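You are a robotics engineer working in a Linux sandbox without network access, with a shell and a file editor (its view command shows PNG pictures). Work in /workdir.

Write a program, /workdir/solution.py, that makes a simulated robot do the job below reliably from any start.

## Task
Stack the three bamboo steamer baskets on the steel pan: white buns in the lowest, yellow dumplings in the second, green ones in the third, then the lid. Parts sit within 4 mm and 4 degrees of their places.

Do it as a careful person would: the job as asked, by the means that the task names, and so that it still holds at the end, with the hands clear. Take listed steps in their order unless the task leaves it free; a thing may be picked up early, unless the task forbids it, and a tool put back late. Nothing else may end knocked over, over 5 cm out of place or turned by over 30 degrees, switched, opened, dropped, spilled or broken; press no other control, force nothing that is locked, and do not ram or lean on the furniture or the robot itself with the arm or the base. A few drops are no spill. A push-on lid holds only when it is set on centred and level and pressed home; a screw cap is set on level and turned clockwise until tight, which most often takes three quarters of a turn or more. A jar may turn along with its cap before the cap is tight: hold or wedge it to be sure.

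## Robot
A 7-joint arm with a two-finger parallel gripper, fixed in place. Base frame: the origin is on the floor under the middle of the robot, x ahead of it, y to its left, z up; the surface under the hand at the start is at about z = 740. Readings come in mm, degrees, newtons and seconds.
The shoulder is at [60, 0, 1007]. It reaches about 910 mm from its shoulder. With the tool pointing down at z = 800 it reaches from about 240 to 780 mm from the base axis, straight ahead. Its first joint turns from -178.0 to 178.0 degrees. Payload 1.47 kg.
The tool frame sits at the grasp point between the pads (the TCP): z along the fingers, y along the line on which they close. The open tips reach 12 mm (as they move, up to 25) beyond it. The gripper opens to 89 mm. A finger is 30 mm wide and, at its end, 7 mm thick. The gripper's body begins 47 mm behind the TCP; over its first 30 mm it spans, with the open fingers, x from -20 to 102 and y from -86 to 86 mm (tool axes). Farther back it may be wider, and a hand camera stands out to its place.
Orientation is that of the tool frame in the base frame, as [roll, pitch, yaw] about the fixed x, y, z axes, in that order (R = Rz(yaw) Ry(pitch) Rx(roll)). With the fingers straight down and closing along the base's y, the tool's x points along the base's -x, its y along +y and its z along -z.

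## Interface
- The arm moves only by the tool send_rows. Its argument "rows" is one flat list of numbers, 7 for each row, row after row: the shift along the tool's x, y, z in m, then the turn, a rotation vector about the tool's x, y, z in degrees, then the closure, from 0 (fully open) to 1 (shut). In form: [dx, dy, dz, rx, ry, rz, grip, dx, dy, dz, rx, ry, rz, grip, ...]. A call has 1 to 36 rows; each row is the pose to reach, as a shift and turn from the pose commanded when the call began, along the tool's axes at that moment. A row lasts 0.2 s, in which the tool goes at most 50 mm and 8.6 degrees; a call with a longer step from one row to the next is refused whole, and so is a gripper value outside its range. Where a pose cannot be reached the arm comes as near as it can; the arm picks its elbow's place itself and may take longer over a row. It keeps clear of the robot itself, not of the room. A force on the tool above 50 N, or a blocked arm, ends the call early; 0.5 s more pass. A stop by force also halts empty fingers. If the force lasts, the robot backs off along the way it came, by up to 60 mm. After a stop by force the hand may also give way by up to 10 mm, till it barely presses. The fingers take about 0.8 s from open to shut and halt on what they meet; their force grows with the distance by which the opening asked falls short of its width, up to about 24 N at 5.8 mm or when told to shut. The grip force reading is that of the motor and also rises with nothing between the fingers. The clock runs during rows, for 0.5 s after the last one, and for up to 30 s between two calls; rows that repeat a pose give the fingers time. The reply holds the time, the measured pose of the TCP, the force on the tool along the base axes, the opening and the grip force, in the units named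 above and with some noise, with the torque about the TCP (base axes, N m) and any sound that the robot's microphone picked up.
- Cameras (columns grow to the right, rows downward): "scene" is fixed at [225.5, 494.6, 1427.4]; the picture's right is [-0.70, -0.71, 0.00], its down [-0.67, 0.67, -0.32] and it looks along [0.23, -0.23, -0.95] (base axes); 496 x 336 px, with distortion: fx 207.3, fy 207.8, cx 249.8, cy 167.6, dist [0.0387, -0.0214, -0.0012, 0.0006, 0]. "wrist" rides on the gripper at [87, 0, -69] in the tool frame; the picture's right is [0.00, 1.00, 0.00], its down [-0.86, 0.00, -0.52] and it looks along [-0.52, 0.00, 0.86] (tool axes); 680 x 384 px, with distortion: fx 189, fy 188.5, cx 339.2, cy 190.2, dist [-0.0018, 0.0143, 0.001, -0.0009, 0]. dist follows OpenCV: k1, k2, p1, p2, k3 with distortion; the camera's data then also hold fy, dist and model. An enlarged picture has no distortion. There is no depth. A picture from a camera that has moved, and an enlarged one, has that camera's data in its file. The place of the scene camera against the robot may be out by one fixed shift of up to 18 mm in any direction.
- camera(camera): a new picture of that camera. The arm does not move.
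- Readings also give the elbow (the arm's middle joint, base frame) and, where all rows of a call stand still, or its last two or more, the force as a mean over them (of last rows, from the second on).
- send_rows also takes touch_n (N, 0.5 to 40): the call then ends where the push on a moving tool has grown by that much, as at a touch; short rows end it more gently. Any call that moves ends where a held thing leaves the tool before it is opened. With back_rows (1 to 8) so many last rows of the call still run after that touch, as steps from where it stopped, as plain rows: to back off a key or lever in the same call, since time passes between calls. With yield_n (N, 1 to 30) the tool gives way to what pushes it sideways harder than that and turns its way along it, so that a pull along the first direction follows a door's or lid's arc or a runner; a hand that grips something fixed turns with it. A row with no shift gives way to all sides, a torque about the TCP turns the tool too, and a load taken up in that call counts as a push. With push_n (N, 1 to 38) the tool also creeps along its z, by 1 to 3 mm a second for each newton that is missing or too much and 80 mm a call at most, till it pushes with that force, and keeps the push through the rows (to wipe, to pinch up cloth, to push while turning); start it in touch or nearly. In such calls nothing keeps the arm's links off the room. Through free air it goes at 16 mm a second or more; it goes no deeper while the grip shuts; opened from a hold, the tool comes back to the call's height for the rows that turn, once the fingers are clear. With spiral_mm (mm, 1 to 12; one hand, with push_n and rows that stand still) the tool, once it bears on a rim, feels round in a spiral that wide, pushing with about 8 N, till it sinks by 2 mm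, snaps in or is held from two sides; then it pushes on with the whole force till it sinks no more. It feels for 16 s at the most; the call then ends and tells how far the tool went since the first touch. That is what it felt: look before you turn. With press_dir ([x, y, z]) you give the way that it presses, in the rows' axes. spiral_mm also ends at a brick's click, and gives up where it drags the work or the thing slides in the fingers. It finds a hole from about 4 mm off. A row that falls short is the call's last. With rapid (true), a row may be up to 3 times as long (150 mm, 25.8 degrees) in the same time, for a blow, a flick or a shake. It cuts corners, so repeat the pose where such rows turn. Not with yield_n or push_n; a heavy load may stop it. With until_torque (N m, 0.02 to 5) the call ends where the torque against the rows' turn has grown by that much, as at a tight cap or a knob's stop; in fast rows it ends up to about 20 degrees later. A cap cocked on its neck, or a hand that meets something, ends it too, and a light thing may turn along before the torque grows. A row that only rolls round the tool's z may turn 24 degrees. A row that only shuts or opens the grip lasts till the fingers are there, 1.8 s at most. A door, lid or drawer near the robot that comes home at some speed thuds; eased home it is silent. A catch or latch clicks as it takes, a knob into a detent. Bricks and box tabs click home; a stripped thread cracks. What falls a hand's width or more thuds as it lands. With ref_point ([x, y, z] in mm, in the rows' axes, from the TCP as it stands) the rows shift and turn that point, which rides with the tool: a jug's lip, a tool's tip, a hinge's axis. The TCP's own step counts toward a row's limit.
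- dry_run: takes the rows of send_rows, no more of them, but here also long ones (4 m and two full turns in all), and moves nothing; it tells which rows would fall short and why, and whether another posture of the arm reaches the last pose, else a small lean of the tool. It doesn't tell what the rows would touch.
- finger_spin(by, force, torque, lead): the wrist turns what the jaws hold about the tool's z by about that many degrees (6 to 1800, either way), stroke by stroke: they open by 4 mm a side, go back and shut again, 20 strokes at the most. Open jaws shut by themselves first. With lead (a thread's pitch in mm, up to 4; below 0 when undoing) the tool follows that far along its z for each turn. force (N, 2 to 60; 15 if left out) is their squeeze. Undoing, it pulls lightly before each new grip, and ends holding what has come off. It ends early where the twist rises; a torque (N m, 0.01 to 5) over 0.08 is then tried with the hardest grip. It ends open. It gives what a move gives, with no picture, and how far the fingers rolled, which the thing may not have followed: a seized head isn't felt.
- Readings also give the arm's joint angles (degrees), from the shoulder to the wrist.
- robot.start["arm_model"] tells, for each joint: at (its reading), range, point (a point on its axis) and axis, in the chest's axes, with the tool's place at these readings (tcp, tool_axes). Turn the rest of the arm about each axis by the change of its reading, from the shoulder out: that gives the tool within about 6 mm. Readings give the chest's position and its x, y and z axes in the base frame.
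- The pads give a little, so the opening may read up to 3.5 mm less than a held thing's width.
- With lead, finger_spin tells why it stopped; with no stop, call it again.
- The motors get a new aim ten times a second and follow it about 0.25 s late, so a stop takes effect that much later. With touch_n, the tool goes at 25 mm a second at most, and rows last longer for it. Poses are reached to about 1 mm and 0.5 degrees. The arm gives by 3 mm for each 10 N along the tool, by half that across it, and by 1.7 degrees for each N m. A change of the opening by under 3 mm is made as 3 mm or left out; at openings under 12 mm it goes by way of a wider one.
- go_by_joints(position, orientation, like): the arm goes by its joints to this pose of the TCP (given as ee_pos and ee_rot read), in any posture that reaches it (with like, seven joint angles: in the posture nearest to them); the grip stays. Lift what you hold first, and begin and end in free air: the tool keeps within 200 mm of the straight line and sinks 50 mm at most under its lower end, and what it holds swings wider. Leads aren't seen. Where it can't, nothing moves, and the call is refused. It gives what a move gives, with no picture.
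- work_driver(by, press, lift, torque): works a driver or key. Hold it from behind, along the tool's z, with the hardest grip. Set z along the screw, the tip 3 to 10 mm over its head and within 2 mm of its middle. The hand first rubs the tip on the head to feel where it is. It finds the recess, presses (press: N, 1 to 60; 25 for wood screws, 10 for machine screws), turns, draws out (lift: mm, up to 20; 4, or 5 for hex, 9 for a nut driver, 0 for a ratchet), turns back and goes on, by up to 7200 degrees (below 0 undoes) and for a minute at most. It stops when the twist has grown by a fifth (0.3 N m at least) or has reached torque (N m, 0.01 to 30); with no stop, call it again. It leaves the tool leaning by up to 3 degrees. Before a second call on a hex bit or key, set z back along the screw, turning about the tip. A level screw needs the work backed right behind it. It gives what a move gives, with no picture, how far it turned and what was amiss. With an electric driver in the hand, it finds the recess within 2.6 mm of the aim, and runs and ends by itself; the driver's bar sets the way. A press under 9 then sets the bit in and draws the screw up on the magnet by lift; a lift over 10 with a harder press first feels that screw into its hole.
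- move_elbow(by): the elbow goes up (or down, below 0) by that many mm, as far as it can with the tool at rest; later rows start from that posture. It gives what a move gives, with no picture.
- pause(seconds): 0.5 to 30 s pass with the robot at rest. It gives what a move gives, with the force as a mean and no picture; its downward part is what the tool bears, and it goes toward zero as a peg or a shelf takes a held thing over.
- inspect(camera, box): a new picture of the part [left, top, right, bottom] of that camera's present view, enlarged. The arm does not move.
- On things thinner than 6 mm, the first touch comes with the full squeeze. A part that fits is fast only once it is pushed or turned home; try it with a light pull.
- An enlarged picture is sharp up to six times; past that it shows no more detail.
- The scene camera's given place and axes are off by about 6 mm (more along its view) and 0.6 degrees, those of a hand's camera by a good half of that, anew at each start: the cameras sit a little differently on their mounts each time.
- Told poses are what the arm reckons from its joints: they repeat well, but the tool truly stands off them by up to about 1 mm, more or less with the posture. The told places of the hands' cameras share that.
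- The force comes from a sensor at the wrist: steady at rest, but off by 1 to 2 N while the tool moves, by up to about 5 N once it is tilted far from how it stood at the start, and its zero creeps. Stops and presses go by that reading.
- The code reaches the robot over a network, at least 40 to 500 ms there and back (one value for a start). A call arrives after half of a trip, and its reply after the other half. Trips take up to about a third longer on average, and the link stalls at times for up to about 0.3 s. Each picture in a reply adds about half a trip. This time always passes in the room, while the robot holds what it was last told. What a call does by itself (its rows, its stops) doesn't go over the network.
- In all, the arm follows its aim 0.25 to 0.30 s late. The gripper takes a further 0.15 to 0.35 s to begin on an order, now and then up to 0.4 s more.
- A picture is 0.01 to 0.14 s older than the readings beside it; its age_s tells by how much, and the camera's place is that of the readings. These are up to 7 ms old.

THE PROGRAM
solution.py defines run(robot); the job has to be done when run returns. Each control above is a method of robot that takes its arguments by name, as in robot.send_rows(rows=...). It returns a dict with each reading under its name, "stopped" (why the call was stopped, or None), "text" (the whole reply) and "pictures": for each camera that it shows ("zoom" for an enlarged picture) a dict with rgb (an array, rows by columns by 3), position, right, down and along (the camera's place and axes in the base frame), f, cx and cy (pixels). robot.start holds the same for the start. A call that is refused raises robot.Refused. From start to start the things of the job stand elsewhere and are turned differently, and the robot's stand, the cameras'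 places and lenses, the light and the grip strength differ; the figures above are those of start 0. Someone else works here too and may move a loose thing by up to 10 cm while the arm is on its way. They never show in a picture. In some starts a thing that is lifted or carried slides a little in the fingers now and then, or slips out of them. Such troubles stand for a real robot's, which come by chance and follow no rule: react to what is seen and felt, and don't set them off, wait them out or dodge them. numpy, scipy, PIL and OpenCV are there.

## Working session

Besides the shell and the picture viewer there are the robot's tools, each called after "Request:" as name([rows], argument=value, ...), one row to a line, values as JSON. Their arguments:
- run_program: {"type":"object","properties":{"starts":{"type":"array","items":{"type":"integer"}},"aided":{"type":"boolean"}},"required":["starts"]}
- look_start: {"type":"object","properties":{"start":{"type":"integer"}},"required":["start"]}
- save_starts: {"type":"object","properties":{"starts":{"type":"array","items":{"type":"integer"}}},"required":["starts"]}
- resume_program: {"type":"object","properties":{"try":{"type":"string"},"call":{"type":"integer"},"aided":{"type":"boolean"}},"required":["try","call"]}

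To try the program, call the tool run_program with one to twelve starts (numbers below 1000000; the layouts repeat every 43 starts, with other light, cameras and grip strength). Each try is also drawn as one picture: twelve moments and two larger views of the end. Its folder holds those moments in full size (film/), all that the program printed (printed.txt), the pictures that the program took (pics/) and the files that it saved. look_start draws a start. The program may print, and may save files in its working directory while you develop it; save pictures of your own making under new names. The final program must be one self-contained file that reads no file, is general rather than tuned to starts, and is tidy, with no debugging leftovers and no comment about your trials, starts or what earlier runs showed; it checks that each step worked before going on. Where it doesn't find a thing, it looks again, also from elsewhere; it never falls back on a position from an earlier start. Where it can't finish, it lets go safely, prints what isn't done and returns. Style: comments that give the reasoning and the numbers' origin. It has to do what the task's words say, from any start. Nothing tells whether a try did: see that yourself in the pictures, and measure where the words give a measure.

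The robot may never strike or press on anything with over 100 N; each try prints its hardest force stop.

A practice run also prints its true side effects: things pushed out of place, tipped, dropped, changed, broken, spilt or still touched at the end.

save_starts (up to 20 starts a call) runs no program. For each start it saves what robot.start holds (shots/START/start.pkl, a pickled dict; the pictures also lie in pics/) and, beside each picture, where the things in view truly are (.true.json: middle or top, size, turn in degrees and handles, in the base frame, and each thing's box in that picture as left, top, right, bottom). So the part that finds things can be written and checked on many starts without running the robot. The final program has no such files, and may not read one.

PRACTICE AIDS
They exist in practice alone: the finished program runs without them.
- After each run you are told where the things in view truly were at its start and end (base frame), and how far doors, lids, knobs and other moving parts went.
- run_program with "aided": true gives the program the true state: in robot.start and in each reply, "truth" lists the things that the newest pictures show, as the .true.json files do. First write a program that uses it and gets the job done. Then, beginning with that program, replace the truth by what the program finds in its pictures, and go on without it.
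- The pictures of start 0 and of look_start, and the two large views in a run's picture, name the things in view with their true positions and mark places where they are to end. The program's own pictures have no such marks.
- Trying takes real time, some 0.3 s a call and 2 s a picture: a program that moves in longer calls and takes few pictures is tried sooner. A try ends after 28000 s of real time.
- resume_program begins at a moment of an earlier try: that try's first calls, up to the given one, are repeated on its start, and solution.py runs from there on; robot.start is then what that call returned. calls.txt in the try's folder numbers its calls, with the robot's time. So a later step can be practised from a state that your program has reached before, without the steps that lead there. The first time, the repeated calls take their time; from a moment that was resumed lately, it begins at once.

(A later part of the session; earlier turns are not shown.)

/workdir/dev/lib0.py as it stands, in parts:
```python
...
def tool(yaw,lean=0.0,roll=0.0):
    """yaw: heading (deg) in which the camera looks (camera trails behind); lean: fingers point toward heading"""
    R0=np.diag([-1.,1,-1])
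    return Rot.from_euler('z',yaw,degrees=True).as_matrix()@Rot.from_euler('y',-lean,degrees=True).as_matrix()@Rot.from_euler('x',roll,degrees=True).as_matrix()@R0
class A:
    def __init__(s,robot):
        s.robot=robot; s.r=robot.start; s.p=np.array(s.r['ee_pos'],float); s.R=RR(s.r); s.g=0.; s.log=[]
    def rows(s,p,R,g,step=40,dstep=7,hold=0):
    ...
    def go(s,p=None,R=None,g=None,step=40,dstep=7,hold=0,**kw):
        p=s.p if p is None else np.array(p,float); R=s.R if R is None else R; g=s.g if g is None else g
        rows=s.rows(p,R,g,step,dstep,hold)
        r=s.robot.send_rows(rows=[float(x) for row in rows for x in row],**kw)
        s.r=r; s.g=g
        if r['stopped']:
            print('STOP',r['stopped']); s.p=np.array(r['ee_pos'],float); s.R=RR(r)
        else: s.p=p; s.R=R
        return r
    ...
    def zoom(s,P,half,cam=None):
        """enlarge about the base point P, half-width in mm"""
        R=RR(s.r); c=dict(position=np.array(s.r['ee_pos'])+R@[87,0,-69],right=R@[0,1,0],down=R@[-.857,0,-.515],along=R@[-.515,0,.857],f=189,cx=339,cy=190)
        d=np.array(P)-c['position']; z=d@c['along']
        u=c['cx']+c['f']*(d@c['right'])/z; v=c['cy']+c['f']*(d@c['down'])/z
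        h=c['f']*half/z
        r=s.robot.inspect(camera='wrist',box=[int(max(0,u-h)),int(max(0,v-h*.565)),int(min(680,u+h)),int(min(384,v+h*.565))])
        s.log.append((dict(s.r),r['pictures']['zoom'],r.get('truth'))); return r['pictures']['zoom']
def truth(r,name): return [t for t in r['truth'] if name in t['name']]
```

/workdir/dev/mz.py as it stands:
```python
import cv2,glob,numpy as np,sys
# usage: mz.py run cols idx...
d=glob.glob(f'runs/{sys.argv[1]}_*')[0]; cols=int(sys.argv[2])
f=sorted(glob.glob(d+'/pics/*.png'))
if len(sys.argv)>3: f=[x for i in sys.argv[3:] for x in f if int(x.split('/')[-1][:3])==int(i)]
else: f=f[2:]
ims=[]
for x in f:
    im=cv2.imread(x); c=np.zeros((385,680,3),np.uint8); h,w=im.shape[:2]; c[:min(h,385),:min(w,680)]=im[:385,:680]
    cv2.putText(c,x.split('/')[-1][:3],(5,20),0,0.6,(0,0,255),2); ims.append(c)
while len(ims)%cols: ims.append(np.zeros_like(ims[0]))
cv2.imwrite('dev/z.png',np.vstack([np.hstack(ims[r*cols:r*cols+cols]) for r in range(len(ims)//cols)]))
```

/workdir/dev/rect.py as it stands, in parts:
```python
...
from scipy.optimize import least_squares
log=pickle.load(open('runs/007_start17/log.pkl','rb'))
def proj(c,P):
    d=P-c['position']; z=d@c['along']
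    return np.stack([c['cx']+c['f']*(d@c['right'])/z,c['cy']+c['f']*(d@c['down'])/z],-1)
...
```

View /workdir/dev/leaf.png

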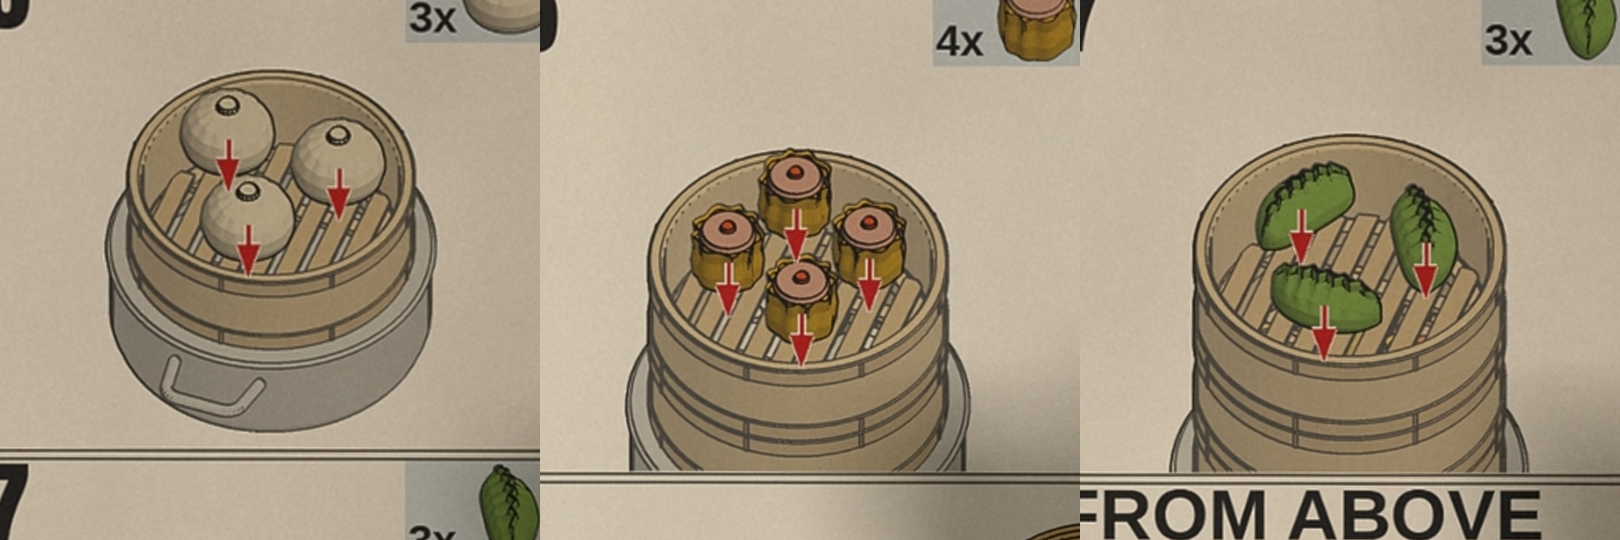

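View /workdir/dev/z.png

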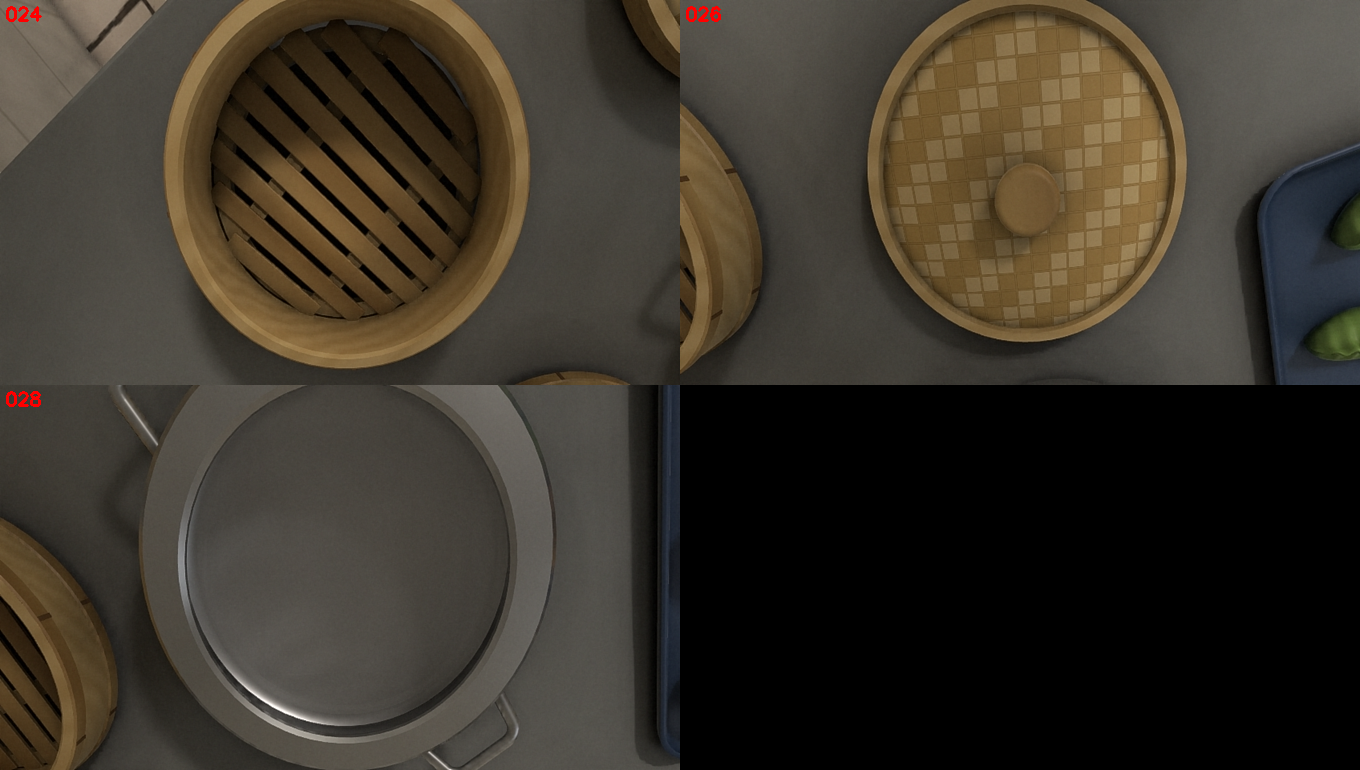

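```bash
cd /workdir && cat > dev/e2.py <<'E'
def run(robot):
    a=A(robot)
    a.go([300,400,1000],tool(-40))
    a.go([100,545,850],tool(-135))
    print(a.r['joint angles'])
    for g in (0,.2,.35,.5,.62,.7,.85,1):
        r=a.go([100,545,775],g=g,hold=4)
        gap=r['finger_gap']; gf=r['grasp_force']
        r=a.go([100,545,735],step=2,touch_n=3)
        print(g,gap,gf,r['ee_pos'],r['force'],round(r['time_s'],1))
        a.go([100,545,800])
        if g in (0,.5,.7): robot.camera(camera='wrist')
    a.go([100,545,850],g=0.35)
    for name,w in (('bun',44),('open',33),('cres',28)):
        t=sorted(truth(robot.start,name),key=lambda t:np.hypot(*t['centre'][:2]))[0]
        P=np.array(t['centre']); yaw=t['yaw']-180 if name=='cres' else -135
        a.go([P[0],P[1],850],tool(yaw),g=1-(w+14)/89)
        a.zoom(P,60)
        a.go([P[0],P[1],744+26],hold=2)
        a.zoom(P,60)
        for ask in (w+3,w+1,w,w-1,w-2,w-3):
            a.go(g=1-(w+8)/89,hold=2)
            r=a.go(g=1-ask/89,hold=4)
            r2=a.go(a.p+[0,0,8],hold=2)
            print(name,ask,r['finger_gap'],r['grasp_force'],'lift',r2['finger_gap'],r2['grasp_force'],r2['force'])
            z=robot.inspect(camera='wrist',box=[280,230,400,298])
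            print('   ',[(q['centre'],q['tilt']) for q in truth(z,name) if np.linalg.norm(np.array(q['centre'])-P)<30])
            a.go(a.p-[0,0,8])
            if [q for q in truth(z,name) if np.linalg.norm(np.array(q['centre'])-P)<30][0]['centre'][2]>P[2]+5: break
        a.go(g=1-(w+14)/89,hold=2)
        a.go([P[0],P[1],850])
    pickle.dump(a.log,open('log.pkl','wb'))
E
cat dev/lib0.py dev/e2.py > solution.py
```

```text
(no output)
```

Request:
run_program(starts=[17], aided=true)

```text
start 17: the program ran to its end; ended at 128 s after 98 calls; force stops 0; side effects: none; picture: runs/008_start17/film.png
truly, at the start (base frame, mm): steel steamer pan middle [454.0, 348.0, 767.0], turned -7.0 degrees; bamboo basket middle [467.0, 74.0, 768.0], turned -32.0 degrees; pork bun middle [251.0, 596.0, 759.0], turned -41.0 degrees; pork bun middle [358.0, 532.0, 759.0], turned -29.0 degrees; pork bun middle [283.0, 527.0, 759.0], turned -17.0 degrees; bamboo basket middle [605.0, 232.0, 768.0], turned -26.0 degrees; open dumpling middle [210.0, 527.0, 760.0], turned -41.0 degrees; open dumpling middle [317.0, 464.0, 760.0], turned -29.0 degrees; open dumpling middle [176.0, 472.0, 760.0], turned -17.0 degrees; open dumpling middle [245.0, 463.0, 760.0], turned -5.0 degrees; bamboo basket middle [713.0, 70.0, 768.0], turned -37.0 degrees; crescent dumpling middle [272.0, 402.0, 758.0], turned -41.0 degrees; crescent dumpling middle [157.0, 403.0, 758.0], turned -29.0 degrees; crescent dumpling middle [228.0, 356.0, 758.0], turned -17.0 degrees; woven steamer lid middle [331.0, 220.0, 766.0], turned 134.0 degrees; dim sum leaflet middle [652.0, 500.0, 873.0], turned -43.0 degrees
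truly, at the end (base frame, mm): steel steamer pan middle [454.0, 348.0, 767.0], turned -7.0 degrees; bamboo basket middle [467.0, 74.0, 768.0], turned -32.0 degrees; pork bun middle [250.0, 593.0, 759.0], turned -41.0 degrees; pork bun middle [356.0, 529.0, 759.0], turned -29.0 degrees; pork bun middle [281.0, 524.0, 759.0], turned -17.0 degrees; bamboo basket middle [605.0, 232.0, 768.0], turned -26.0 degrees; open dumpling middle [209.0, 525.0, 760.0], turned -41.0 degrees; open dumpling middle [315.0, 461.0, 760.0], turned -29.0 degrees; open dumpling middle [174.0, 470.0, 760.0], turned -17.0 degrees; open dumpling middle [243.0, 461.0, 760.0], turned -5.0 degrees; bamboo basket middle [713.0, 70.0, 768.0], turned -37.0 degrees; crescent dumpling middle [270.0, 399.0, 758.0], turned -41.0 degrees; crescent dumpling middle [154.0, 401.0, 758.0], turned -29.0 degrees; crescent dumpling middle [227.0, 357.0, 758.0], turned -14.0 degrees; woven steamer lid middle [331.0, 220.0, 766.0], turned 134.0 degrees; blue dim sum tray middle [249.0, 471.0, 746.0], turned -31.0 degrees
truly, parts that move: red gift box right inner wall turns from 90 (shut) to 0 (open) degrees: 0 at the start, 0 to 0 on the way, 0 at the end
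opped in row 14: the force on the tool changed by as much as was asked; the commanded pose now lies on the row's line, as far along as the tool got
0 88.8 0.1 [100.5, 545.3, 752.3] [0.0, -0.2, 0.7] 10.9
STOP stopped in row 10: the force on the tool changed by as much as was asked; the commanded pose now lies on the row's line, as far along as the tool got
0.2 70.8 0.1 [99.2, 545.1, 758.4] [-0.1, 0.3, 0.2] 16.5
STOP stopped in row 9: the force on the tool changed by as much as was asked; the commanded pose now lies on the row's line, as far along as the tool got
0.35 58.0 0.1 [100.6, 544.8, 761.6] [-0.2, 0.0, 0.3] 21.7
STOP stopped in row 7: the force on the tool changed by as much as was asked; the commanded pose now lies on the row's line, as far along as the tool got
0.5 44.0 0.0 [99.9, 544.6, 763.8] [0.4, -0.2, 0.5] 26.5
STOP stopped in row 7: the force on the tool changed by as much as was asked; the commanded pose now lies on the row's line, as far along as the tool got
0.62 34.0 0.1 [99.9, 544.9, 764.6] [0.3, -0.4, 0.5] 31.4
STOP stopped in row 7: the force on the tool changed by as much as was asked; the commanded pose now lies on the row's line, as far along as the tool got
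0.7 26.7 0.0 [100.1, 545.6, 764.8] [-0.4, -0.6, 0.8] 36.0
STOP stopped in row 8: the force on the tool changed by as much as was asked; the commanded pose now lies on the row's line, as far along as the tool got
0.85 12.7 0.1 [100.3, 544.5, 765.1] [0.4, -0.2, 0.3] 41.0
STOP stopped in row 8: the force on the tool changed by as much as was asked; the commanded pose now lies on the row's line, as far along as the tool got
1 0.0 22.7 [99.4, 544.9, 764.3] [-0.2, -0.6, 0.5] 45.7
bun 47 46.3 0.1 lift 46.3 0.1 [-0.1, -0.1, -0.5]
    [([283.0, 527.0, 759.0], 0)]
bun 45 44.4 0.1 lift 44.4 0.1 [0.0, -0.4, -0.2]
    [([283.0, 527.0, 759.0], 0)]
bun 44 43.5 0.2 lift 43.5 0.4 [-0.2, -0.3, -0.2]
    [([283.0, 527.0, 768.0], 0)]
open 36 35.6 0.1 lift 35.6 0.1 [0.4, -0.1, 0.0]
    [([175.0, 472.0, 760.0], 0)]
open 34 33.6 0.0 lift 33.6 0.0 [-0.1, -0.3, -0.5]
    [([176.0, 472.0, 760.0], 0)]
open 33 32.8 0.4 lift 32.8 0.5 [-0.2, 0.0, -0.6]
    [([176.0, 472.0, 768.0], 0)]
cres 31 30.8 0.1 lift 30.8 0.1 [-0.2, 0.1, -0.1]
    [([226.0, 356.0, 758.0], 0)]
cres 29 28.8 0.0 lift 28.8 0.0 [-0.1, -0.2, -0.5]
    [([226.0, 357.0, 758.0], 0)]
cres 28 28.0 0.9 lift 27.6 0.0 [0.1, -0.4, -0.2]
    [([226.0, 358.0, 758.0], 0)]
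cres 27 27.2 0.2 lift 26.7 1.0 [0.1, -0.2, -0.6]
    [([227.0, 357.0, 766.0], 0)]
```

```bash
cd /workdir && ls runs/008_start17/pics | grep png | tr '\n' ' '; python3 - <<'E'
import glob,subprocess
f=[x.split('/')[-1][:3] for x in sorted(glob.glob('runs/008_start17/pics/*.png'))][2:]
subprocess.run(['python3','dev/mz.py','008','2']+[f[i] for i in (0,1,3,4,8,9,13,14)])
E
```

```text
000_scene.png 000_wrist.png 008_wrist.png 021_wrist.png 029_wrist.png 040_zoom.png 042_zoom.png 047_zoom.png 053_zoom.png 059_zoom.png 065_zoom.png 067_zoom.png 072_zoom.png 078_zoom.png 084_zoom.png 090_zoom.png 093_zoom.png 097_zoom.png 103_zoom.png 109_zoom.png 115_zoom.png 
```

View /workdir/dev/z.png

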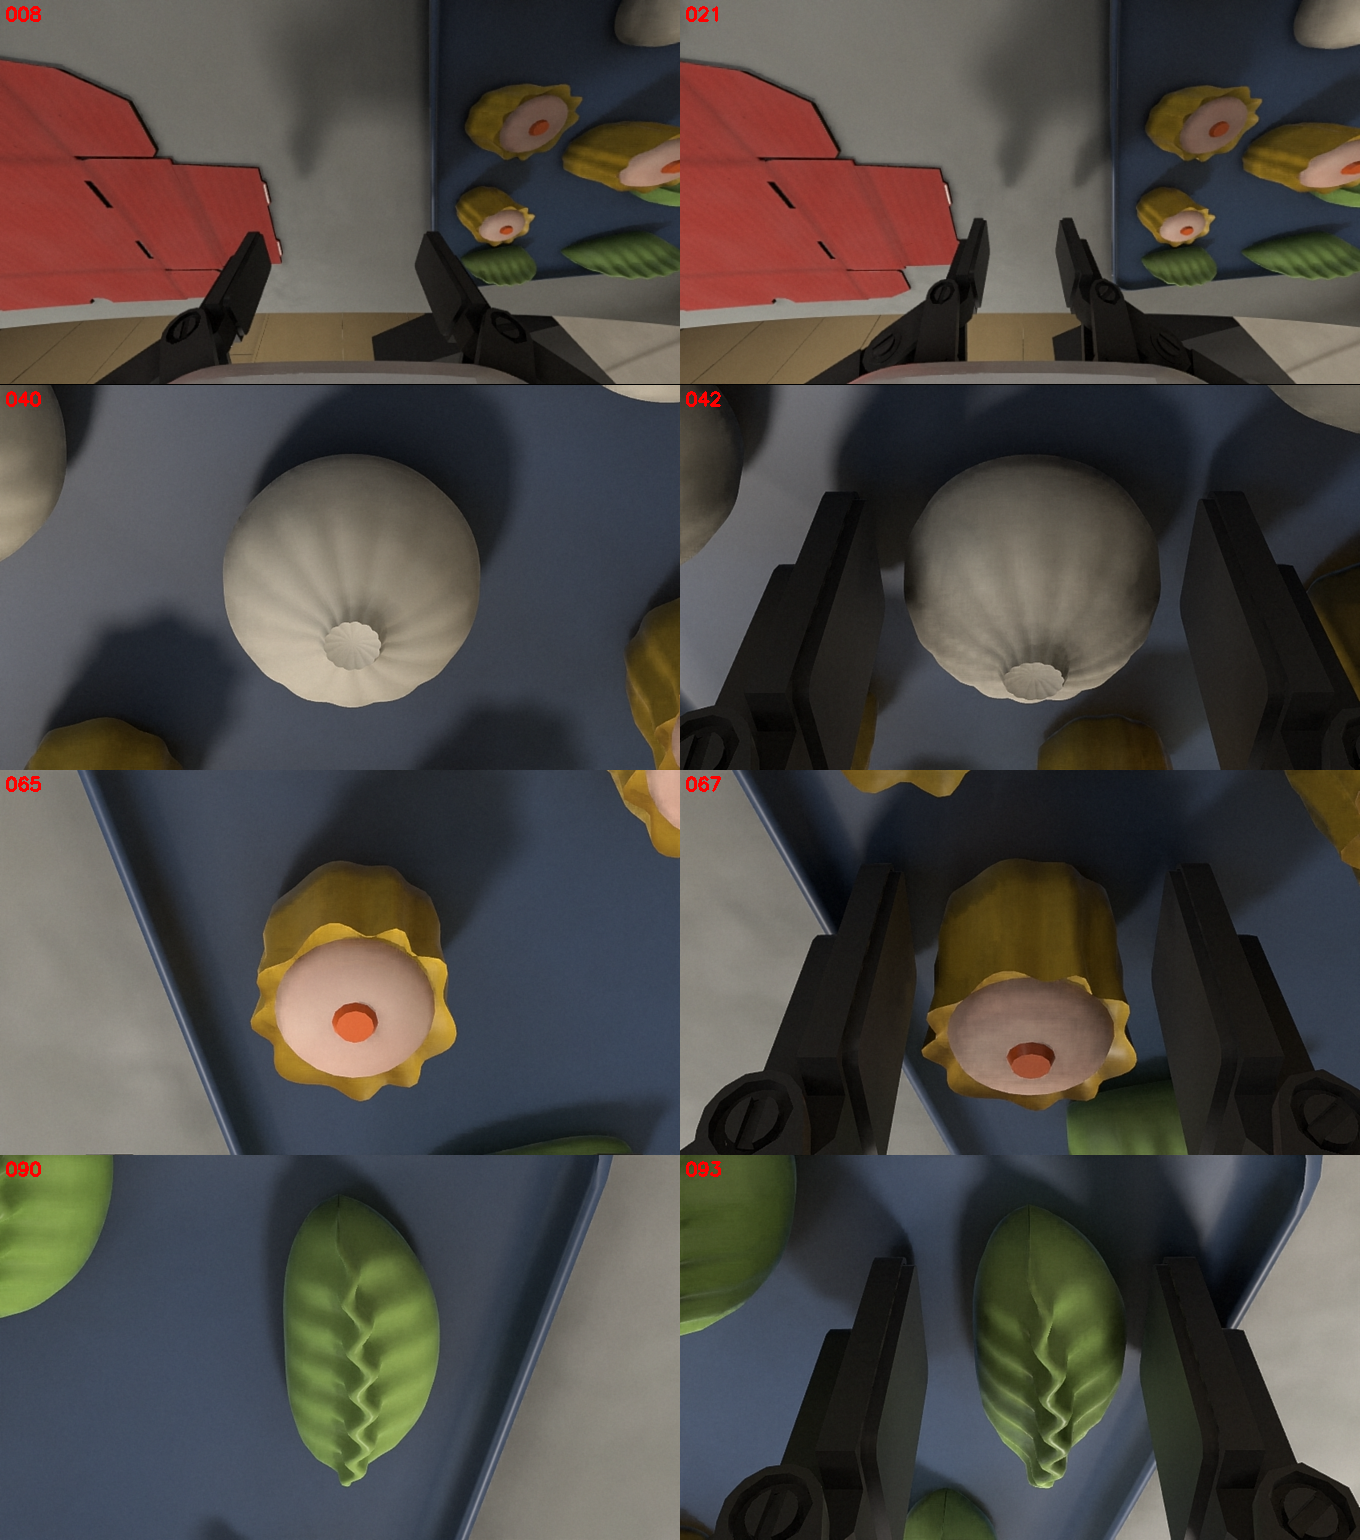

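```bash
cd /workdir && sed -i "s/print('STOP',r\['stopped'\])/print('STOP',r['stopped'][:50])/" dev/lib0.py && cat > dev/e3.py <<'E'
def run(robot):
    a=A(robot)
    a.go([300,400,1000],tool(-40))
    a.go([250,450,850],tool(-135))
    G=lambda w:1-w/88.8
    for name,w,sq in (('bun',44,(1.5,3,5)),('open',33,(1,2,3,5)),('cres',28,(2,3,5))):
        for t,s in zip(truth(robot.start,name),sq):
            P=np.array(t['centre']); yaw=t['yaw']-180 if name=='cres' else -135
            a.go([P[0],P[1],820],tool(yaw),g=G(w+10))
            if name=='cres':
                x=a.R[:,0]; a.go(P-87*x+[0,0,70]); a.zoom(P,60); a.go([P[0],P[1],820])
            a.go([P[0],P[1],744+25+(9 if name=='cres' and s==5 else 4)],hold=2)
            r=a.go(g=G(w-s),hold=4)
            r2=a.go(a.p+[0,0,30],hold=2)
            r3=robot.pause(seconds=2)
            print(name,s,r['finger_gap'],r['grasp_force'],'lift',r2['finger_gap'],r2['grasp_force'],r3['finger_gap'],r3['grasp_force'],r3['force'],end=' ')
            print([(q['centre'][2],q['tilt'],q['size']) for q in truth(r3,name) if np.linalg.norm((np.array(q['centre'])-P)[:2])<30])
            a.go(a.p-[0,0,30],step=15)
            a.go(g=G(w+10),hold=2)
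            a.go([P[0],P[1],820])
    pickle.dump(a.log,open('log.pkl','wb'))
E
cat dev/lib0.py dev/e3.py > solution.py
```

```text
(no output)
```

Request:
run_program(starts=[17], aided=true)

```text
start 17: the program ran to its end; ended at 144 s after 91 calls; force stops 0; side effects: none; picture: runs/009_start17/film.png
truly, at the start (base frame, mm): steel steamer pan middle [454.0, 348.0, 767.0], turned -7.0 degrees; bamboo basket middle [467.0, 74.0, 768.0], turned -32.0 degrees; pork bun middle [251.0, 596.0, 759.0], turned -41.0 degrees; pork bun middle [358.0, 532.0, 759.0], turned -29.0 degrees; pork bun middle [283.0, 527.0, 759.0], turned -17.0 degrees; bamboo basket middle [605.0, 232.0, 768.0], turned -26.0 degrees; open dumpling middle [210.0, 527.0, 760.0], turned -41.0 degrees; open dumpling middle [317.0, 464.0, 760.0], turned -29.0 degrees; open dumpling middle [176.0, 472.0, 760.0], turned -17.0 degrees; open dumpling middle [245.0, 463.0, 760.0], turned -5.0 degrees; bamboo basket middle [713.0, 70.0, 768.0], turned -37.0 degrees; crescent dumpling middle [272.0, 402.0, 758.0], turned -41.0 degrees; crescent dumpling middle [157.0, 403.0, 758.0], turned -29.0 degrees; crescent dumpling middle [228.0, 356.0, 758.0], turned -17.0 degrees; woven steamer lid middle [331.0, 220.0, 766.0], turned 134.0 degrees; dim sum leaflet middle [652.0, 500.0, 873.0], turned -43.0 degrees
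truly, at the end (base frame, mm): steel steamer pan middle [454.0, 348.0, 767.0], turned -7.0 degrees; bamboo basket middle [467.0, 74.0, 768.0], turned -32.0 degrees; pork bun middle [254.0, 596.0, 759.0], turned -40.0 degrees; pork bun middle [363.0, 529.0, 759.0], turned -31.0 degrees; pork bun middle [284.0, 528.0, 759.0], turned -17.0 degrees; bamboo basket middle [605.0, 232.0, 768.0], turned -26.0 degrees; open dumpling middle [211.0, 528.0, 760.0], turned -40.0 degrees; open dumpling middle [317.0, 464.0, 760.0], turned -30.0 degrees; open dumpling middle [177.0, 473.0, 760.0], turned -17.0 degrees; open dumpling middle [246.0, 464.0, 760.0], turned -6.0 degrees; bamboo basket middle [713.0, 70.0, 768.0], turned -37.0 degrees; crescent dumpling middle [272.0, 401.0, 758.0], turned -40.0 degrees; crescent dumpling middle [158.0, 402.0, 758.0], turned -28.0 degrees; crescent dumpling middle [229.0, 356.0, 758.0], turned -12.0 degrees; woven steamer lid middle [331.0, 220.0, 766.0], turned 134.0 degrees; blue dim sum tray middle [253.0, 474.0, 746.0], turned -31.0 degrees
truly, parts that move: red gift box right inner wall turns from 90 (shut) to 0 (open) degrees: 0 at the start, 0 to 0 on the way, 0 at the end
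bun 1.5 42.4 0.2 lift 42.4 0.9 42.4 0.0 [0.1, -0.1, -0.2] [(790.0, 0, [44.0, 44.0, 31.0])]
STOP stopped in row 5: the held thing left the tool; th
bun 3 41.2 0.1 lift 41.6 0.3 41.6 0.9 [0.0, -0.1, -0.3] [(789.0, 0, [44.0, 44.0, 31.0])]
bun 5 39.2 2.6 lift 39.2 2.7 39.2 2.4 [-0.2, -0.1, -0.7] [(789.0, 0, [44.0, 44.0, 31.0])]
open 1 32.1 0.2 lift 32.1 0.3 32.1 0.6 [-0.2, 0.2, -0.5] [(790.0, 0, [33.0, 32.0, 32.0])]
open 2 31.2 0.5 lift 31.2 0.8 31.2 0.9 [-0.2, -0.5, -0.3] [(790.0, 0, [33.0, 32.0, 32.0])]
STOP stopped in row 5: the held thing left the tool; th
open 3 30.4 1.6 lift 30.4 1.1 30.4 1.3 [0.0, -0.4, -0.6] [(790.0, 0, [33.0, 32.0, 32.0])]
STOP stopped in row 5: the held thing left the tool; th
open 5 37.7 0.1 lift 28.4 1.5 28.4 1.5 [-0.1, -0.2, -0.6] [(790.0, 0, [33.0, 32.0, 32.0])]
STOP stopped in row 5: the held thing left the tool; th
cres 2 26.5 0.1 lift 26.5 0.1 26.5 0.1 [-0.4, 0.0, 0.0] [(758.0, 0, [52.0, 28.0, 28.0])]
STOP stopped in row 5: the held thing left the tool; th
cres 3 25.2 0.0 lift 25.2 0.1 25.2 0.0 [-0.1, -0.3, -0.3] [(758.0, 0, [52.0, 28.0, 28.0])]
STOP stopped in row 5: the held thing left the tool; th
cres 5 23.7 0.0 lift 23.7 0.0 23.7 0.0 [-0.1, -0.2, -0.3] [(758.0, 0, [52.0, 28.0, 28.0])]
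```

```bash
cd /workdir && sed -i "s/print('STOP',r\['stopped'\]\[:50\])/print('STOP',r['stopped'][:s.n])/; s/s.g=0.; s.log/s.n=50; s.g=0.; s.log/" dev/lib0.py && cat > dev/e4.py <<'E'
def run(robot):
    a=A(robot); a.n=400
    a.go([300,400,1000],tool(-40))
    a.go([250,450,850],tool(-135))
    G=lambda w:1-w/88.8
    t=truth(robot.start,'cres')[0]; P=np.array(t['centre']); w=28
    for h,s in ((1.5,3),(1.5,6),(4,3),(4,6),(4,9),(9,6),(9,9),(9,12)):
            yaw=t['yaw']-180
            a.go([P[0],P[1],800],tool(yaw),g=G(w+10))
            a.go([P[0],P[1],744+25+h],hold=2)
            r=a.go(g=G(w-s),hold=6)
            z=robot.inspect(camera='wrist',box=[280,230,400,298])
            r2=a.go(a.p+[0,0,12],hold=2)
            r3=robot.pause(seconds=2)
            q=[q for q in truth(r3,'cres') if np.linalg.norm((np.array(q['centre'])-P)[:2])<30][0]
            print(h,s,r['ee_pos'],r['finger_gap'],r['grasp_force'],'lift',r2['finger_gap'],r2['grasp_force'],r3['finger_gap'],r3['grasp_force'],r3['force'],q['centre'],q['yaw'],q['tilt'],q['size'])
            a.go(a.p-[0,0,12],step=15)
            a.go(g=G(w+10),hold=2)
            a.go([P[0],P[1],800])
            P=np.array(q['centre'])
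    pickle.dump(a.log,open('log.pkl','wb'))
E
cat dev/lib0.py dev/e4.py > solution.py
```

```text
(no output)
```

Request:
run_program(starts=[17], aided=true)

```text
start 17: the program ran to its end; ended at 106 s after 74 calls; force stops 0; side effects: ds jiao0 broken; picture: runs/010_start17/film.png
truly, at the start (base frame, mm): steel steamer pan middle [454.0, 348.0, 767.0], turned -7.0 degrees; bamboo basket middle [467.0, 74.0, 768.0], turned -32.0 degrees; pork bun middle [251.0, 596.0, 759.0], turned -41.0 degrees; pork bun middle [358.0, 532.0, 759.0], turned -29.0 degrees; pork bun middle [283.0, 527.0, 759.0], turned -17.0 degrees; bamboo basket middle [605.0, 232.0, 768.0], turned -26.0 degrees; open dumpling middle [210.0, 527.0, 760.0], turned -41.0 degrees; open dumpling middle [317.0, 464.0, 760.0], turned -29.0 degrees; open dumpling middle [176.0, 472.0, 760.0], turned -17.0 degrees; open dumpling middle [245.0, 463.0, 760.0], turned -5.0 degrees; bamboo basket middle [713.0, 70.0, 768.0], turned -37.0 degrees; crescent dumpling middle [272.0, 402.0, 758.0], turned -41.0 degrees; crescent dumpling middle [157.0, 403.0, 758.0], turned -29.0 degrees; crescent dumpling middle [228.0, 356.0, 758.0], turned -17.0 degrees; woven steamer lid middle [331.0, 220.0, 766.0], turned 134.0 degrees; dim sum leaflet middle [652.0, 500.0, 873.0], turned -43.0 degrees
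truly, at the end (base frame, mm): steel steamer pan middle [454.0, 348.0, 767.0], turned -7.0 degrees; bamboo basket middle [467.0, 74.0, 768.0], turned -32.0 degrees; pork bun middle [251.0, 596.0, 759.0], turned -41.0 degrees; pork bun middle [358.0, 532.0, 759.0], turned -29.0 degrees; pork bun middle [283.0, 527.0, 759.0], turned -17.0 degrees; bamboo basket middle [605.0, 232.0, 768.0], turned -26.0 degrees; open dumpling middle [210.0, 527.0, 760.0], turned -41.0 degrees; open dumpling middle [317.0, 464.0, 760.0], turned -29.0 degrees; open dumpling middle [176.0, 472.0, 760.0], turned -17.0 degrees; open dumpling middle [245.0, 463.0, 760.0], turned -5.0 degrees; bamboo basket middle [713.0, 70.0, 768.0], turned -37.0 degrees; crescent dumpling middle [273.0, 405.0, 758.0], turned -37.0 degrees; crescent dumpling middle [157.0, 403.0, 758.0], turned -29.0 degrees; crescent dumpling middle [228.0, 356.0, 758.0], turned -17.0 degrees; woven steamer lid middle [331.0, 220.0, 766.0], turned 134.0 degrees; blue dim sum tray middle [251.0, 474.0, 746.0], turned -31.0 degrees
1.5 3 [272.0, 402.1, 770.7] 25.6 1.2 lift 25.6 1.2 25.6 1.0 [-0.2, 0.0, -0.6] [272.0, 402.0, 770.0] -41.0 1 [52.0, 28.0, 28.0]
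1.5 6 [272.1, 401.7, 770.7] 23.2 4.5 lift 23.2 4.5 23.2 4.8 [-0.1, 0.0, -0.2] [272.0, 402.0, 770.0] -40.0 1 [52.0, 28.0, 28.0]
4 3 [272.4, 402.3, 773.0] 25.6 1.6 lift 25.6 1.5 25.6 1.7 [0.0, -0.1, 0.0] [272.0, 402.0, 770.0] -40.0 1 [52.0, 28.0, 28.0]
4 6 [272.8, 401.4, 773.0] 23.9 3.8 lift 23.9 3.8 23.9 3.4 [0.0, 0.0, -0.6] [272.0, 403.0, 770.0] -40.0 0 [52.0, 28.0, 28.0]
4 9 [272.0, 402.5, 773.0] 21.1 7.4 lift 21.1 7.9 21.1 7.3 [-0.1, -0.2, -0.3] [272.0, 404.0, 770.0] -39.0 0 [52.0, 28.0, 28.0]
STOP stopped in row 3: the held thing left the tool; the commanded pose is now the measured one
9 6 [272.3, 404.0, 777.8] 22.4 0.7 lift 21.6 0.2 21.6 0.1 [-0.2, 0.0, -0.4] [273.0, 404.0, 758.0] -36.0 0 [52.0, 28.0, 28.0]
STOP stopped in row 3: the held thing left the tool; the commanded pose is now the measured one
9 9 [273.3, 403.9, 778.1] 20.4 3.2 lift 19.2 0.1 19.2 0.0 [-0.2, 0.1, -0.1] [273.0, 404.0, 758.0] -36.0 0 [52.0, 28.0, 28.0]
9 12 [272.7, 404.2, 778.0] 17.6 5.2 lift 17.6 5.2 17.6 5.6 [0.0, 0.1, 0.1] [273.0, 404.0, 770.0] -37.0 0 [52.0, 28.0, 28.0]
```

```bash
cd /workdir && awk '{printf "%s:%s%s ", $1,$2,substr($4,1,1)}' runs/009_start17/calls.txt; echo; sed -n 1,3p runs/009_start17/calls.txt; python3 - <<'E'
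import glob,subprocess,cv2,numpy as np
f=sorted(glob.glob('runs/009_start17/pics/*zoom.png'))
g=sorted(glob.glob('runs/010_start17/pics/*zoom.png'))
ims=[cv2.resize(cv2.imread(x),(453,256)) for x in f+[g[0],g[4],g[7]]]
leaf=cv2.imread(sorted(glob.glob('runs/007_start17/pics/*zoom.png'))[5])[::-1,::-1][80:240,230:430]
leaf=cv2.resize(cv2.convertScaleAbs(leaf,alpha=1.8),(640,512),interpolation=cv2.INTER_CUBIC)
cv2.imwrite('dev/z.png',np.hstack([np.vstack([np.hstack(ims[:3]),np.hstack(ims[3:])]),leaf]))
E
```

```text
1:1.8s 2:5.3s 3:6.8s 4:8.3s 5:10.4s 6:11.7s 7:14.3p 8:15.3s 9:17.0s 10:18.1s 11:19.6s 12:21.1s 13:23.2s 14:24.5s 15:27.1p 16:28.1s 17:29.9s 18:31.0s 19:32.0s 20:33.5s 21:35.8s 22:37.1s 23:39.8p 24:40.9s 25:42.6s 26:43.6s 27:45.3s 28:46.8s 29:48.9s 30:50.1s 31:52.7p 32:53.8s 33:55.5s 34:56.6s 35:58.1s 36:59.5s 37:61.6s 38:62.9s 39:65.5p 40:66.7s 41:68.3s 42:69.4s 43:70.9s 44:72.4s 45:74.5s 46:75.8s 47:78.4p 48:79.5s 49:81.4s 50:82.5s 51:83.6s 52:85.0s 53:87.3s 54:88.6s 55:91.2p 56:92.5s 57:94.2s 58:95.3s 59:98.5s 60:99.8s 61:99.9i 62:101.3s 63:102.8s 64:104.9s 65:106.2s 66:108.8p 67:109.9s 68:111.8s 69:112.9s 70:114.2s 71:115.4s 72:115.5i 73:116.9s 74:118.4s 75:120.6s 76:121.8s 77:124.5p 78:125.7s 79:127.4s 80:128.5s 81:129.8s 82:131.1s 83:131.2i 84:132.5s 85:134.0s 86:135.8s 87:137.1s 88:139.7p 89:141.0s 90:142.9s 91:144.0s 
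1 1.8 s send_rows
2 5.3 s send_rows
3 6.8 s send_rows
```

View /workdir/dev/z.png

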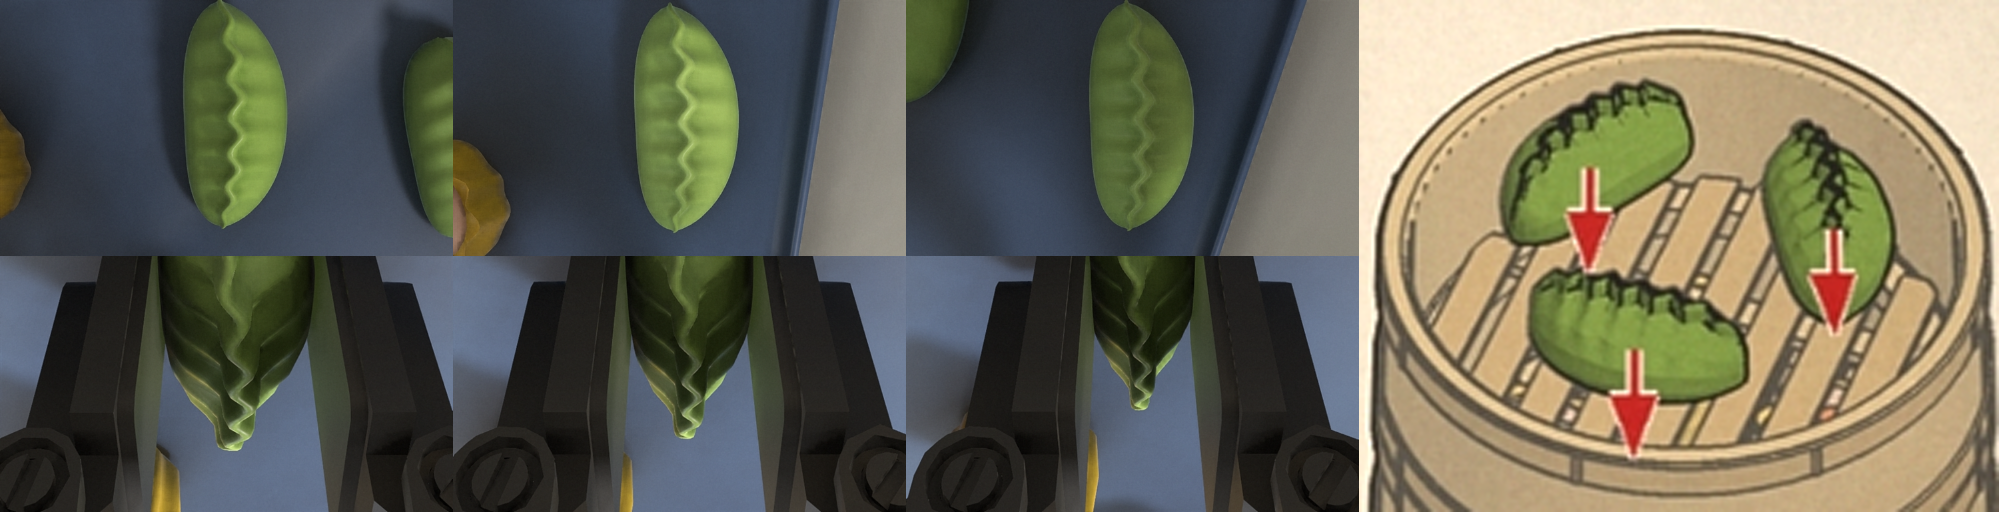

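```bash
cd /workdir && cat > dev/rect2.py <<'E'
import pickle,numpy as np,cv2
from scipy.spatial.transform import Rotation as Rot
def proj(c,P):
    d=P-c['position']; z=d@c['along']
    return np.stack([c['cx']+c['f']*(d@c['right'])/z,c['cy']+c['f']*(d@c['down'])/z],-1)
import json,glob
out=[]
log=pickle.load(open('runs/008_start17/log.pkl','rb'))
c=json.load(open('runs/008_start17/pics/021_wrist.json')); im=cv2.imread('runs/008_start17/pics/021_wrist.png')
c={k:np.array(v) if isinstance(v,list) else v for k,v in c.items()}
R=np.array([-(c['down']*.857+c['along']*.515),c['right'],-c['down']*.515+c['along']*.857]).T
p=c['position']-R@[87,0,-69]
def face(c,im,p,R):
    Y,Z=np.meshgrid(np.arange(-70,70,.2),np.arange(-60,30,.2))
    P=p+np.stack([15+0*Y,Y,Z],-1)@R.T
    m=proj(c,P).astype(np.float32)
    o=cv2.remap(im,m[...,0],m[...,1],cv2.INTER_CUBIC)
    o=(255*(o/255.)**.5).astype(np.uint8)
    for y in range(-60,70,10): o[:,int((y+70)*5)]//=2; cv2.putText(o,str(y),(int((y+70)*5),12),0,.4,(0,0,255))
    for z in range(-50,30,10): o[int((z+60)*5)]//=2; cv2.putText(o,str(z),(0,int((z+60)*5)),0,.4,(0,0,255))
    return o
out.append(face(c,im,p,R))
r,c,_=log[5]; print(r['finger_gap'])
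out.append(face(c,c['rgb'][:,:,::-1],np.array(r['ee_pos']),Rot.from_euler('xyz',r['ee_rot'],degrees=True).as_matrix()))
top=np.hstack(out)
log=pickle.load(open('runs/007_start17/log.pkl','rb'))
out=[]
for i,(P0,z) in zip((8,9,10),(((467,74),797),((331,220),770),((454,348),794))):
    c=log[i][1]
    A,Rr=np.meshgrid(np.radians(np.arange(0,360,360/466)),np.arange(90,0,-.2))
    P=np.stack([P0[0]+Rr*np.cos(A),P0[1]+Rr*np.sin(A),z+0*A],-1)
    m=proj(c,P).astype(np.float32)
    o=cv2.convertScaleAbs(cv2.remap(c['rgb'][:,:,::-1],m[...,0],m[...,1],cv2.INTER_CUBIC),alpha=1.4)
    for r in range(10,90,10): o[int((90-r)*5),::3]=255; cv2.putText(o,str(r),(0,int((90-r)*5)),0,.4,(0,0,255))
    out.append(o)
bot=np.hstack(out); bot=np.pad(bot,((0,0),(0,top.shape[1]-bot.shape[1]),(0,0)))
cv2.imwrite('dev/z.png',np.vstack([top,bot]))
E
python3 dev/rect2.py
```

```text
41.6
```

View /workdir/dev/z.png

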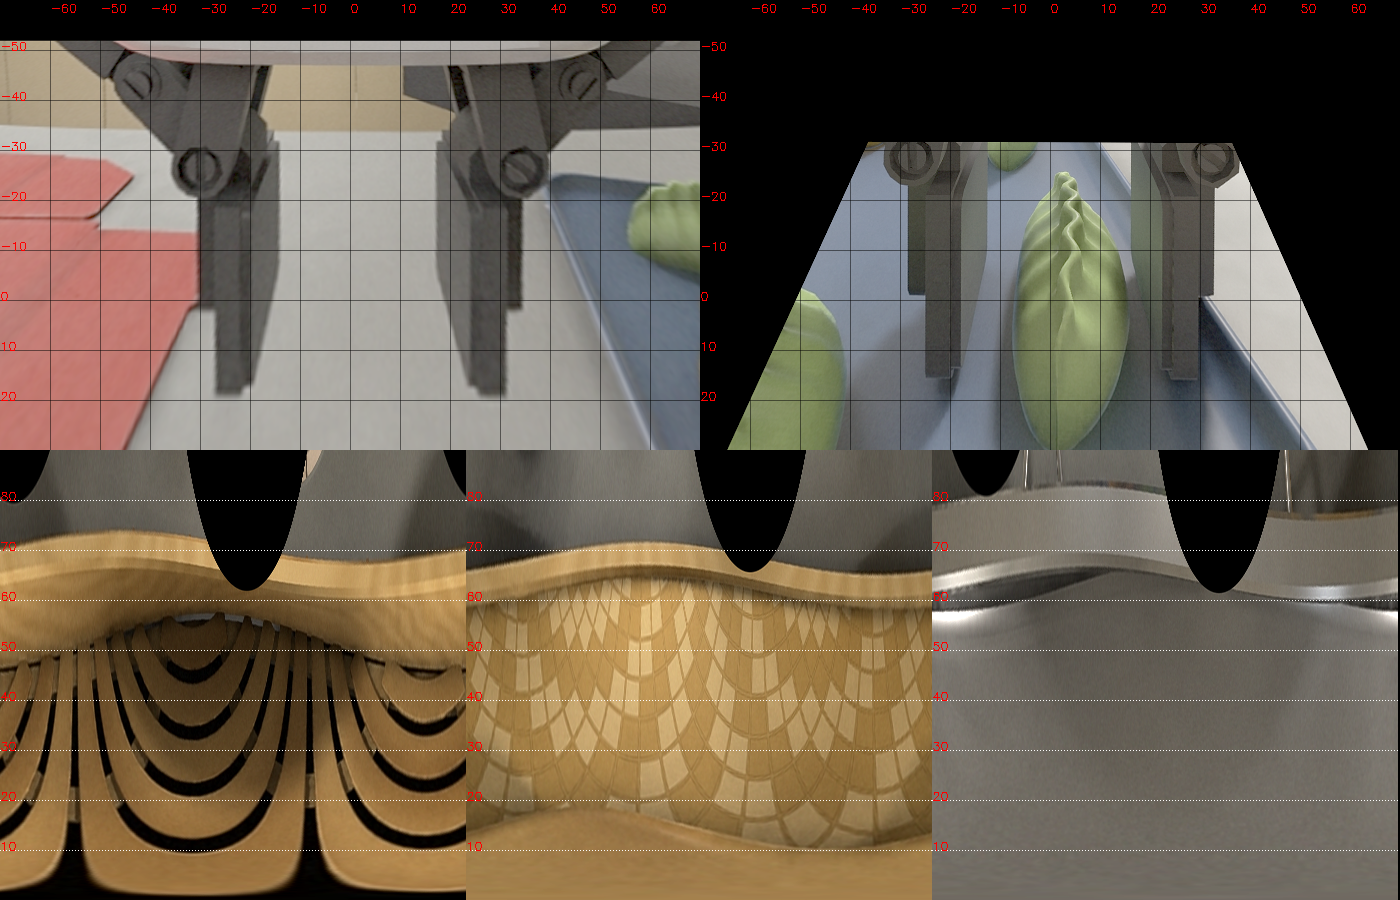

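```bash
cd /workdir && cat > dev/e5.py <<'E'
def run(robot):
    a=A(robot); a.n=60
    a.go([400,300,1000],tool(-40))
    a.go([450,250,950],tool(-135))
    G=lambda w:1-w/88.8
    pan=np.array(truth(robot.start,'pan')[0]['centre'])
    B=sorted(truth(robot.start,'basket'),key=lambda t:t['centre'][0])
    top=794
    def show(r,n): print('   truth',[(q['centre'],q['yaw'],q['tilt'],q['foot_top_z']) for q in truth(r,n)])
    for k,(t,off) in enumerate(zip(B,((0,0),(3,0),(0,6)))):
        P=np.array(t['centre'])
        R=tool(-135); y=R[:,1]*-65.5   # grip point from centre
        a.go(P+y+[0,0,top+60-768],R,g=G(30))
        a.go([*(P+y)[:2],797-3],hold=1)
        r=a.go(g=1,hold=4); print('grip',r['finger_gap'],r['grasp_force'],r['force'])
        robot.camera(camera='wrist')
        r=a.go(a.p+[0,0,top-740+25],hold=2); print('lift',r['finger_gap'],r['grasp_force'],r['force'],r['wrist_torque'])
        r=robot.camera(camera='wrist'); show(r,'basket')
        if k==0:
            z=robot.inspect(camera='scene',box=[120,130,240,210])
        r=a.go([*(pan+y)[:2]+off,a.p[2]],step=25,hold=1)
        r=a.go(a.p-[0,0,45],step=2,touch_n=4); print('down',r['ee_pos'],r['force'],r['wrist_torque'],(pan+y)[:2]+off)
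        r=a.go(g=G(30),hold=3)
        a.go(a.p+[0,0,70])
        a.go([pan[0]-45,pan[1]-45,top+57+130])
        a.zoom([pan[0],pan[1],top+50],170); r=robot.camera(camera='scene'); show(r,'basket')
        top=max(q['foot_top_z'][1] for q in truth(r,'basket'))
        if k==0:
            a.go([pan[0],pan[1],top+30],g=G(44))
            r=a.go(a.p-[0,0,70],step=2,touch_n=3); print('floor',r['ee_pos'][2]-23.8,top)
            a.go(a.p+[0,0,100])
    t=truth(robot.start,'lid')[0]; P=np.array(t['centre'])
    a.go([P[0],P[1],top+60],g=G(45))
    a.go([P[0]-60,P[1]-60,830]); a.zoom([P[0],P[1],775],150)
    a.go([P[0]+30,P[1]+30,850]); a.zoom([P[0],P[1],775],150)
    a.go([P[0],P[1],820])
    r=a.go(a.p-[0,0,40],step=2,touch_n=3); print('lid top',r['ee_pos'][2]-23.8)
    a.go(a.p+[0,0,2])
    r=a.go(g=1,hold=4); print('grip',r['finger_gap'],r['grasp_force'],r['force'])
    r=a.go(a.p+[0,0,top-740+25],hold=2); print('lift',r['ee_pos'],r['finger_gap'],r['grasp_force'],r['force'],r['wrist_torque'])
    robot.camera(camera='wrist'); robot.inspect(camera='scene',box=[120,130,240,210])
    r=a.go([*pan[:2],a.p[2]],step=25,hold=1)
    r=a.go(a.p-[0,0,45],step=2,touch_n=4); print('down',r['ee_pos'],r['force'],r['wrist_torque'])
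    r=a.go(g=G(45),hold=3)
    a.go(a.p+[0,0,70])
    a.go([pan[0]-45,pan[1]-45,top+57+100]); a.zoom([pan[0],pan[1],top+25],170)
    a.go([300,200,1080]);r=robot.inspect(camera='scene',box=[90,140,200,230]); show(r,'lid')
    pickle.dump(a.log,open('log.pkl','wb'))
E
cat dev/lib0.py dev/e5.py > solution.py
```

```text
(no output)
```

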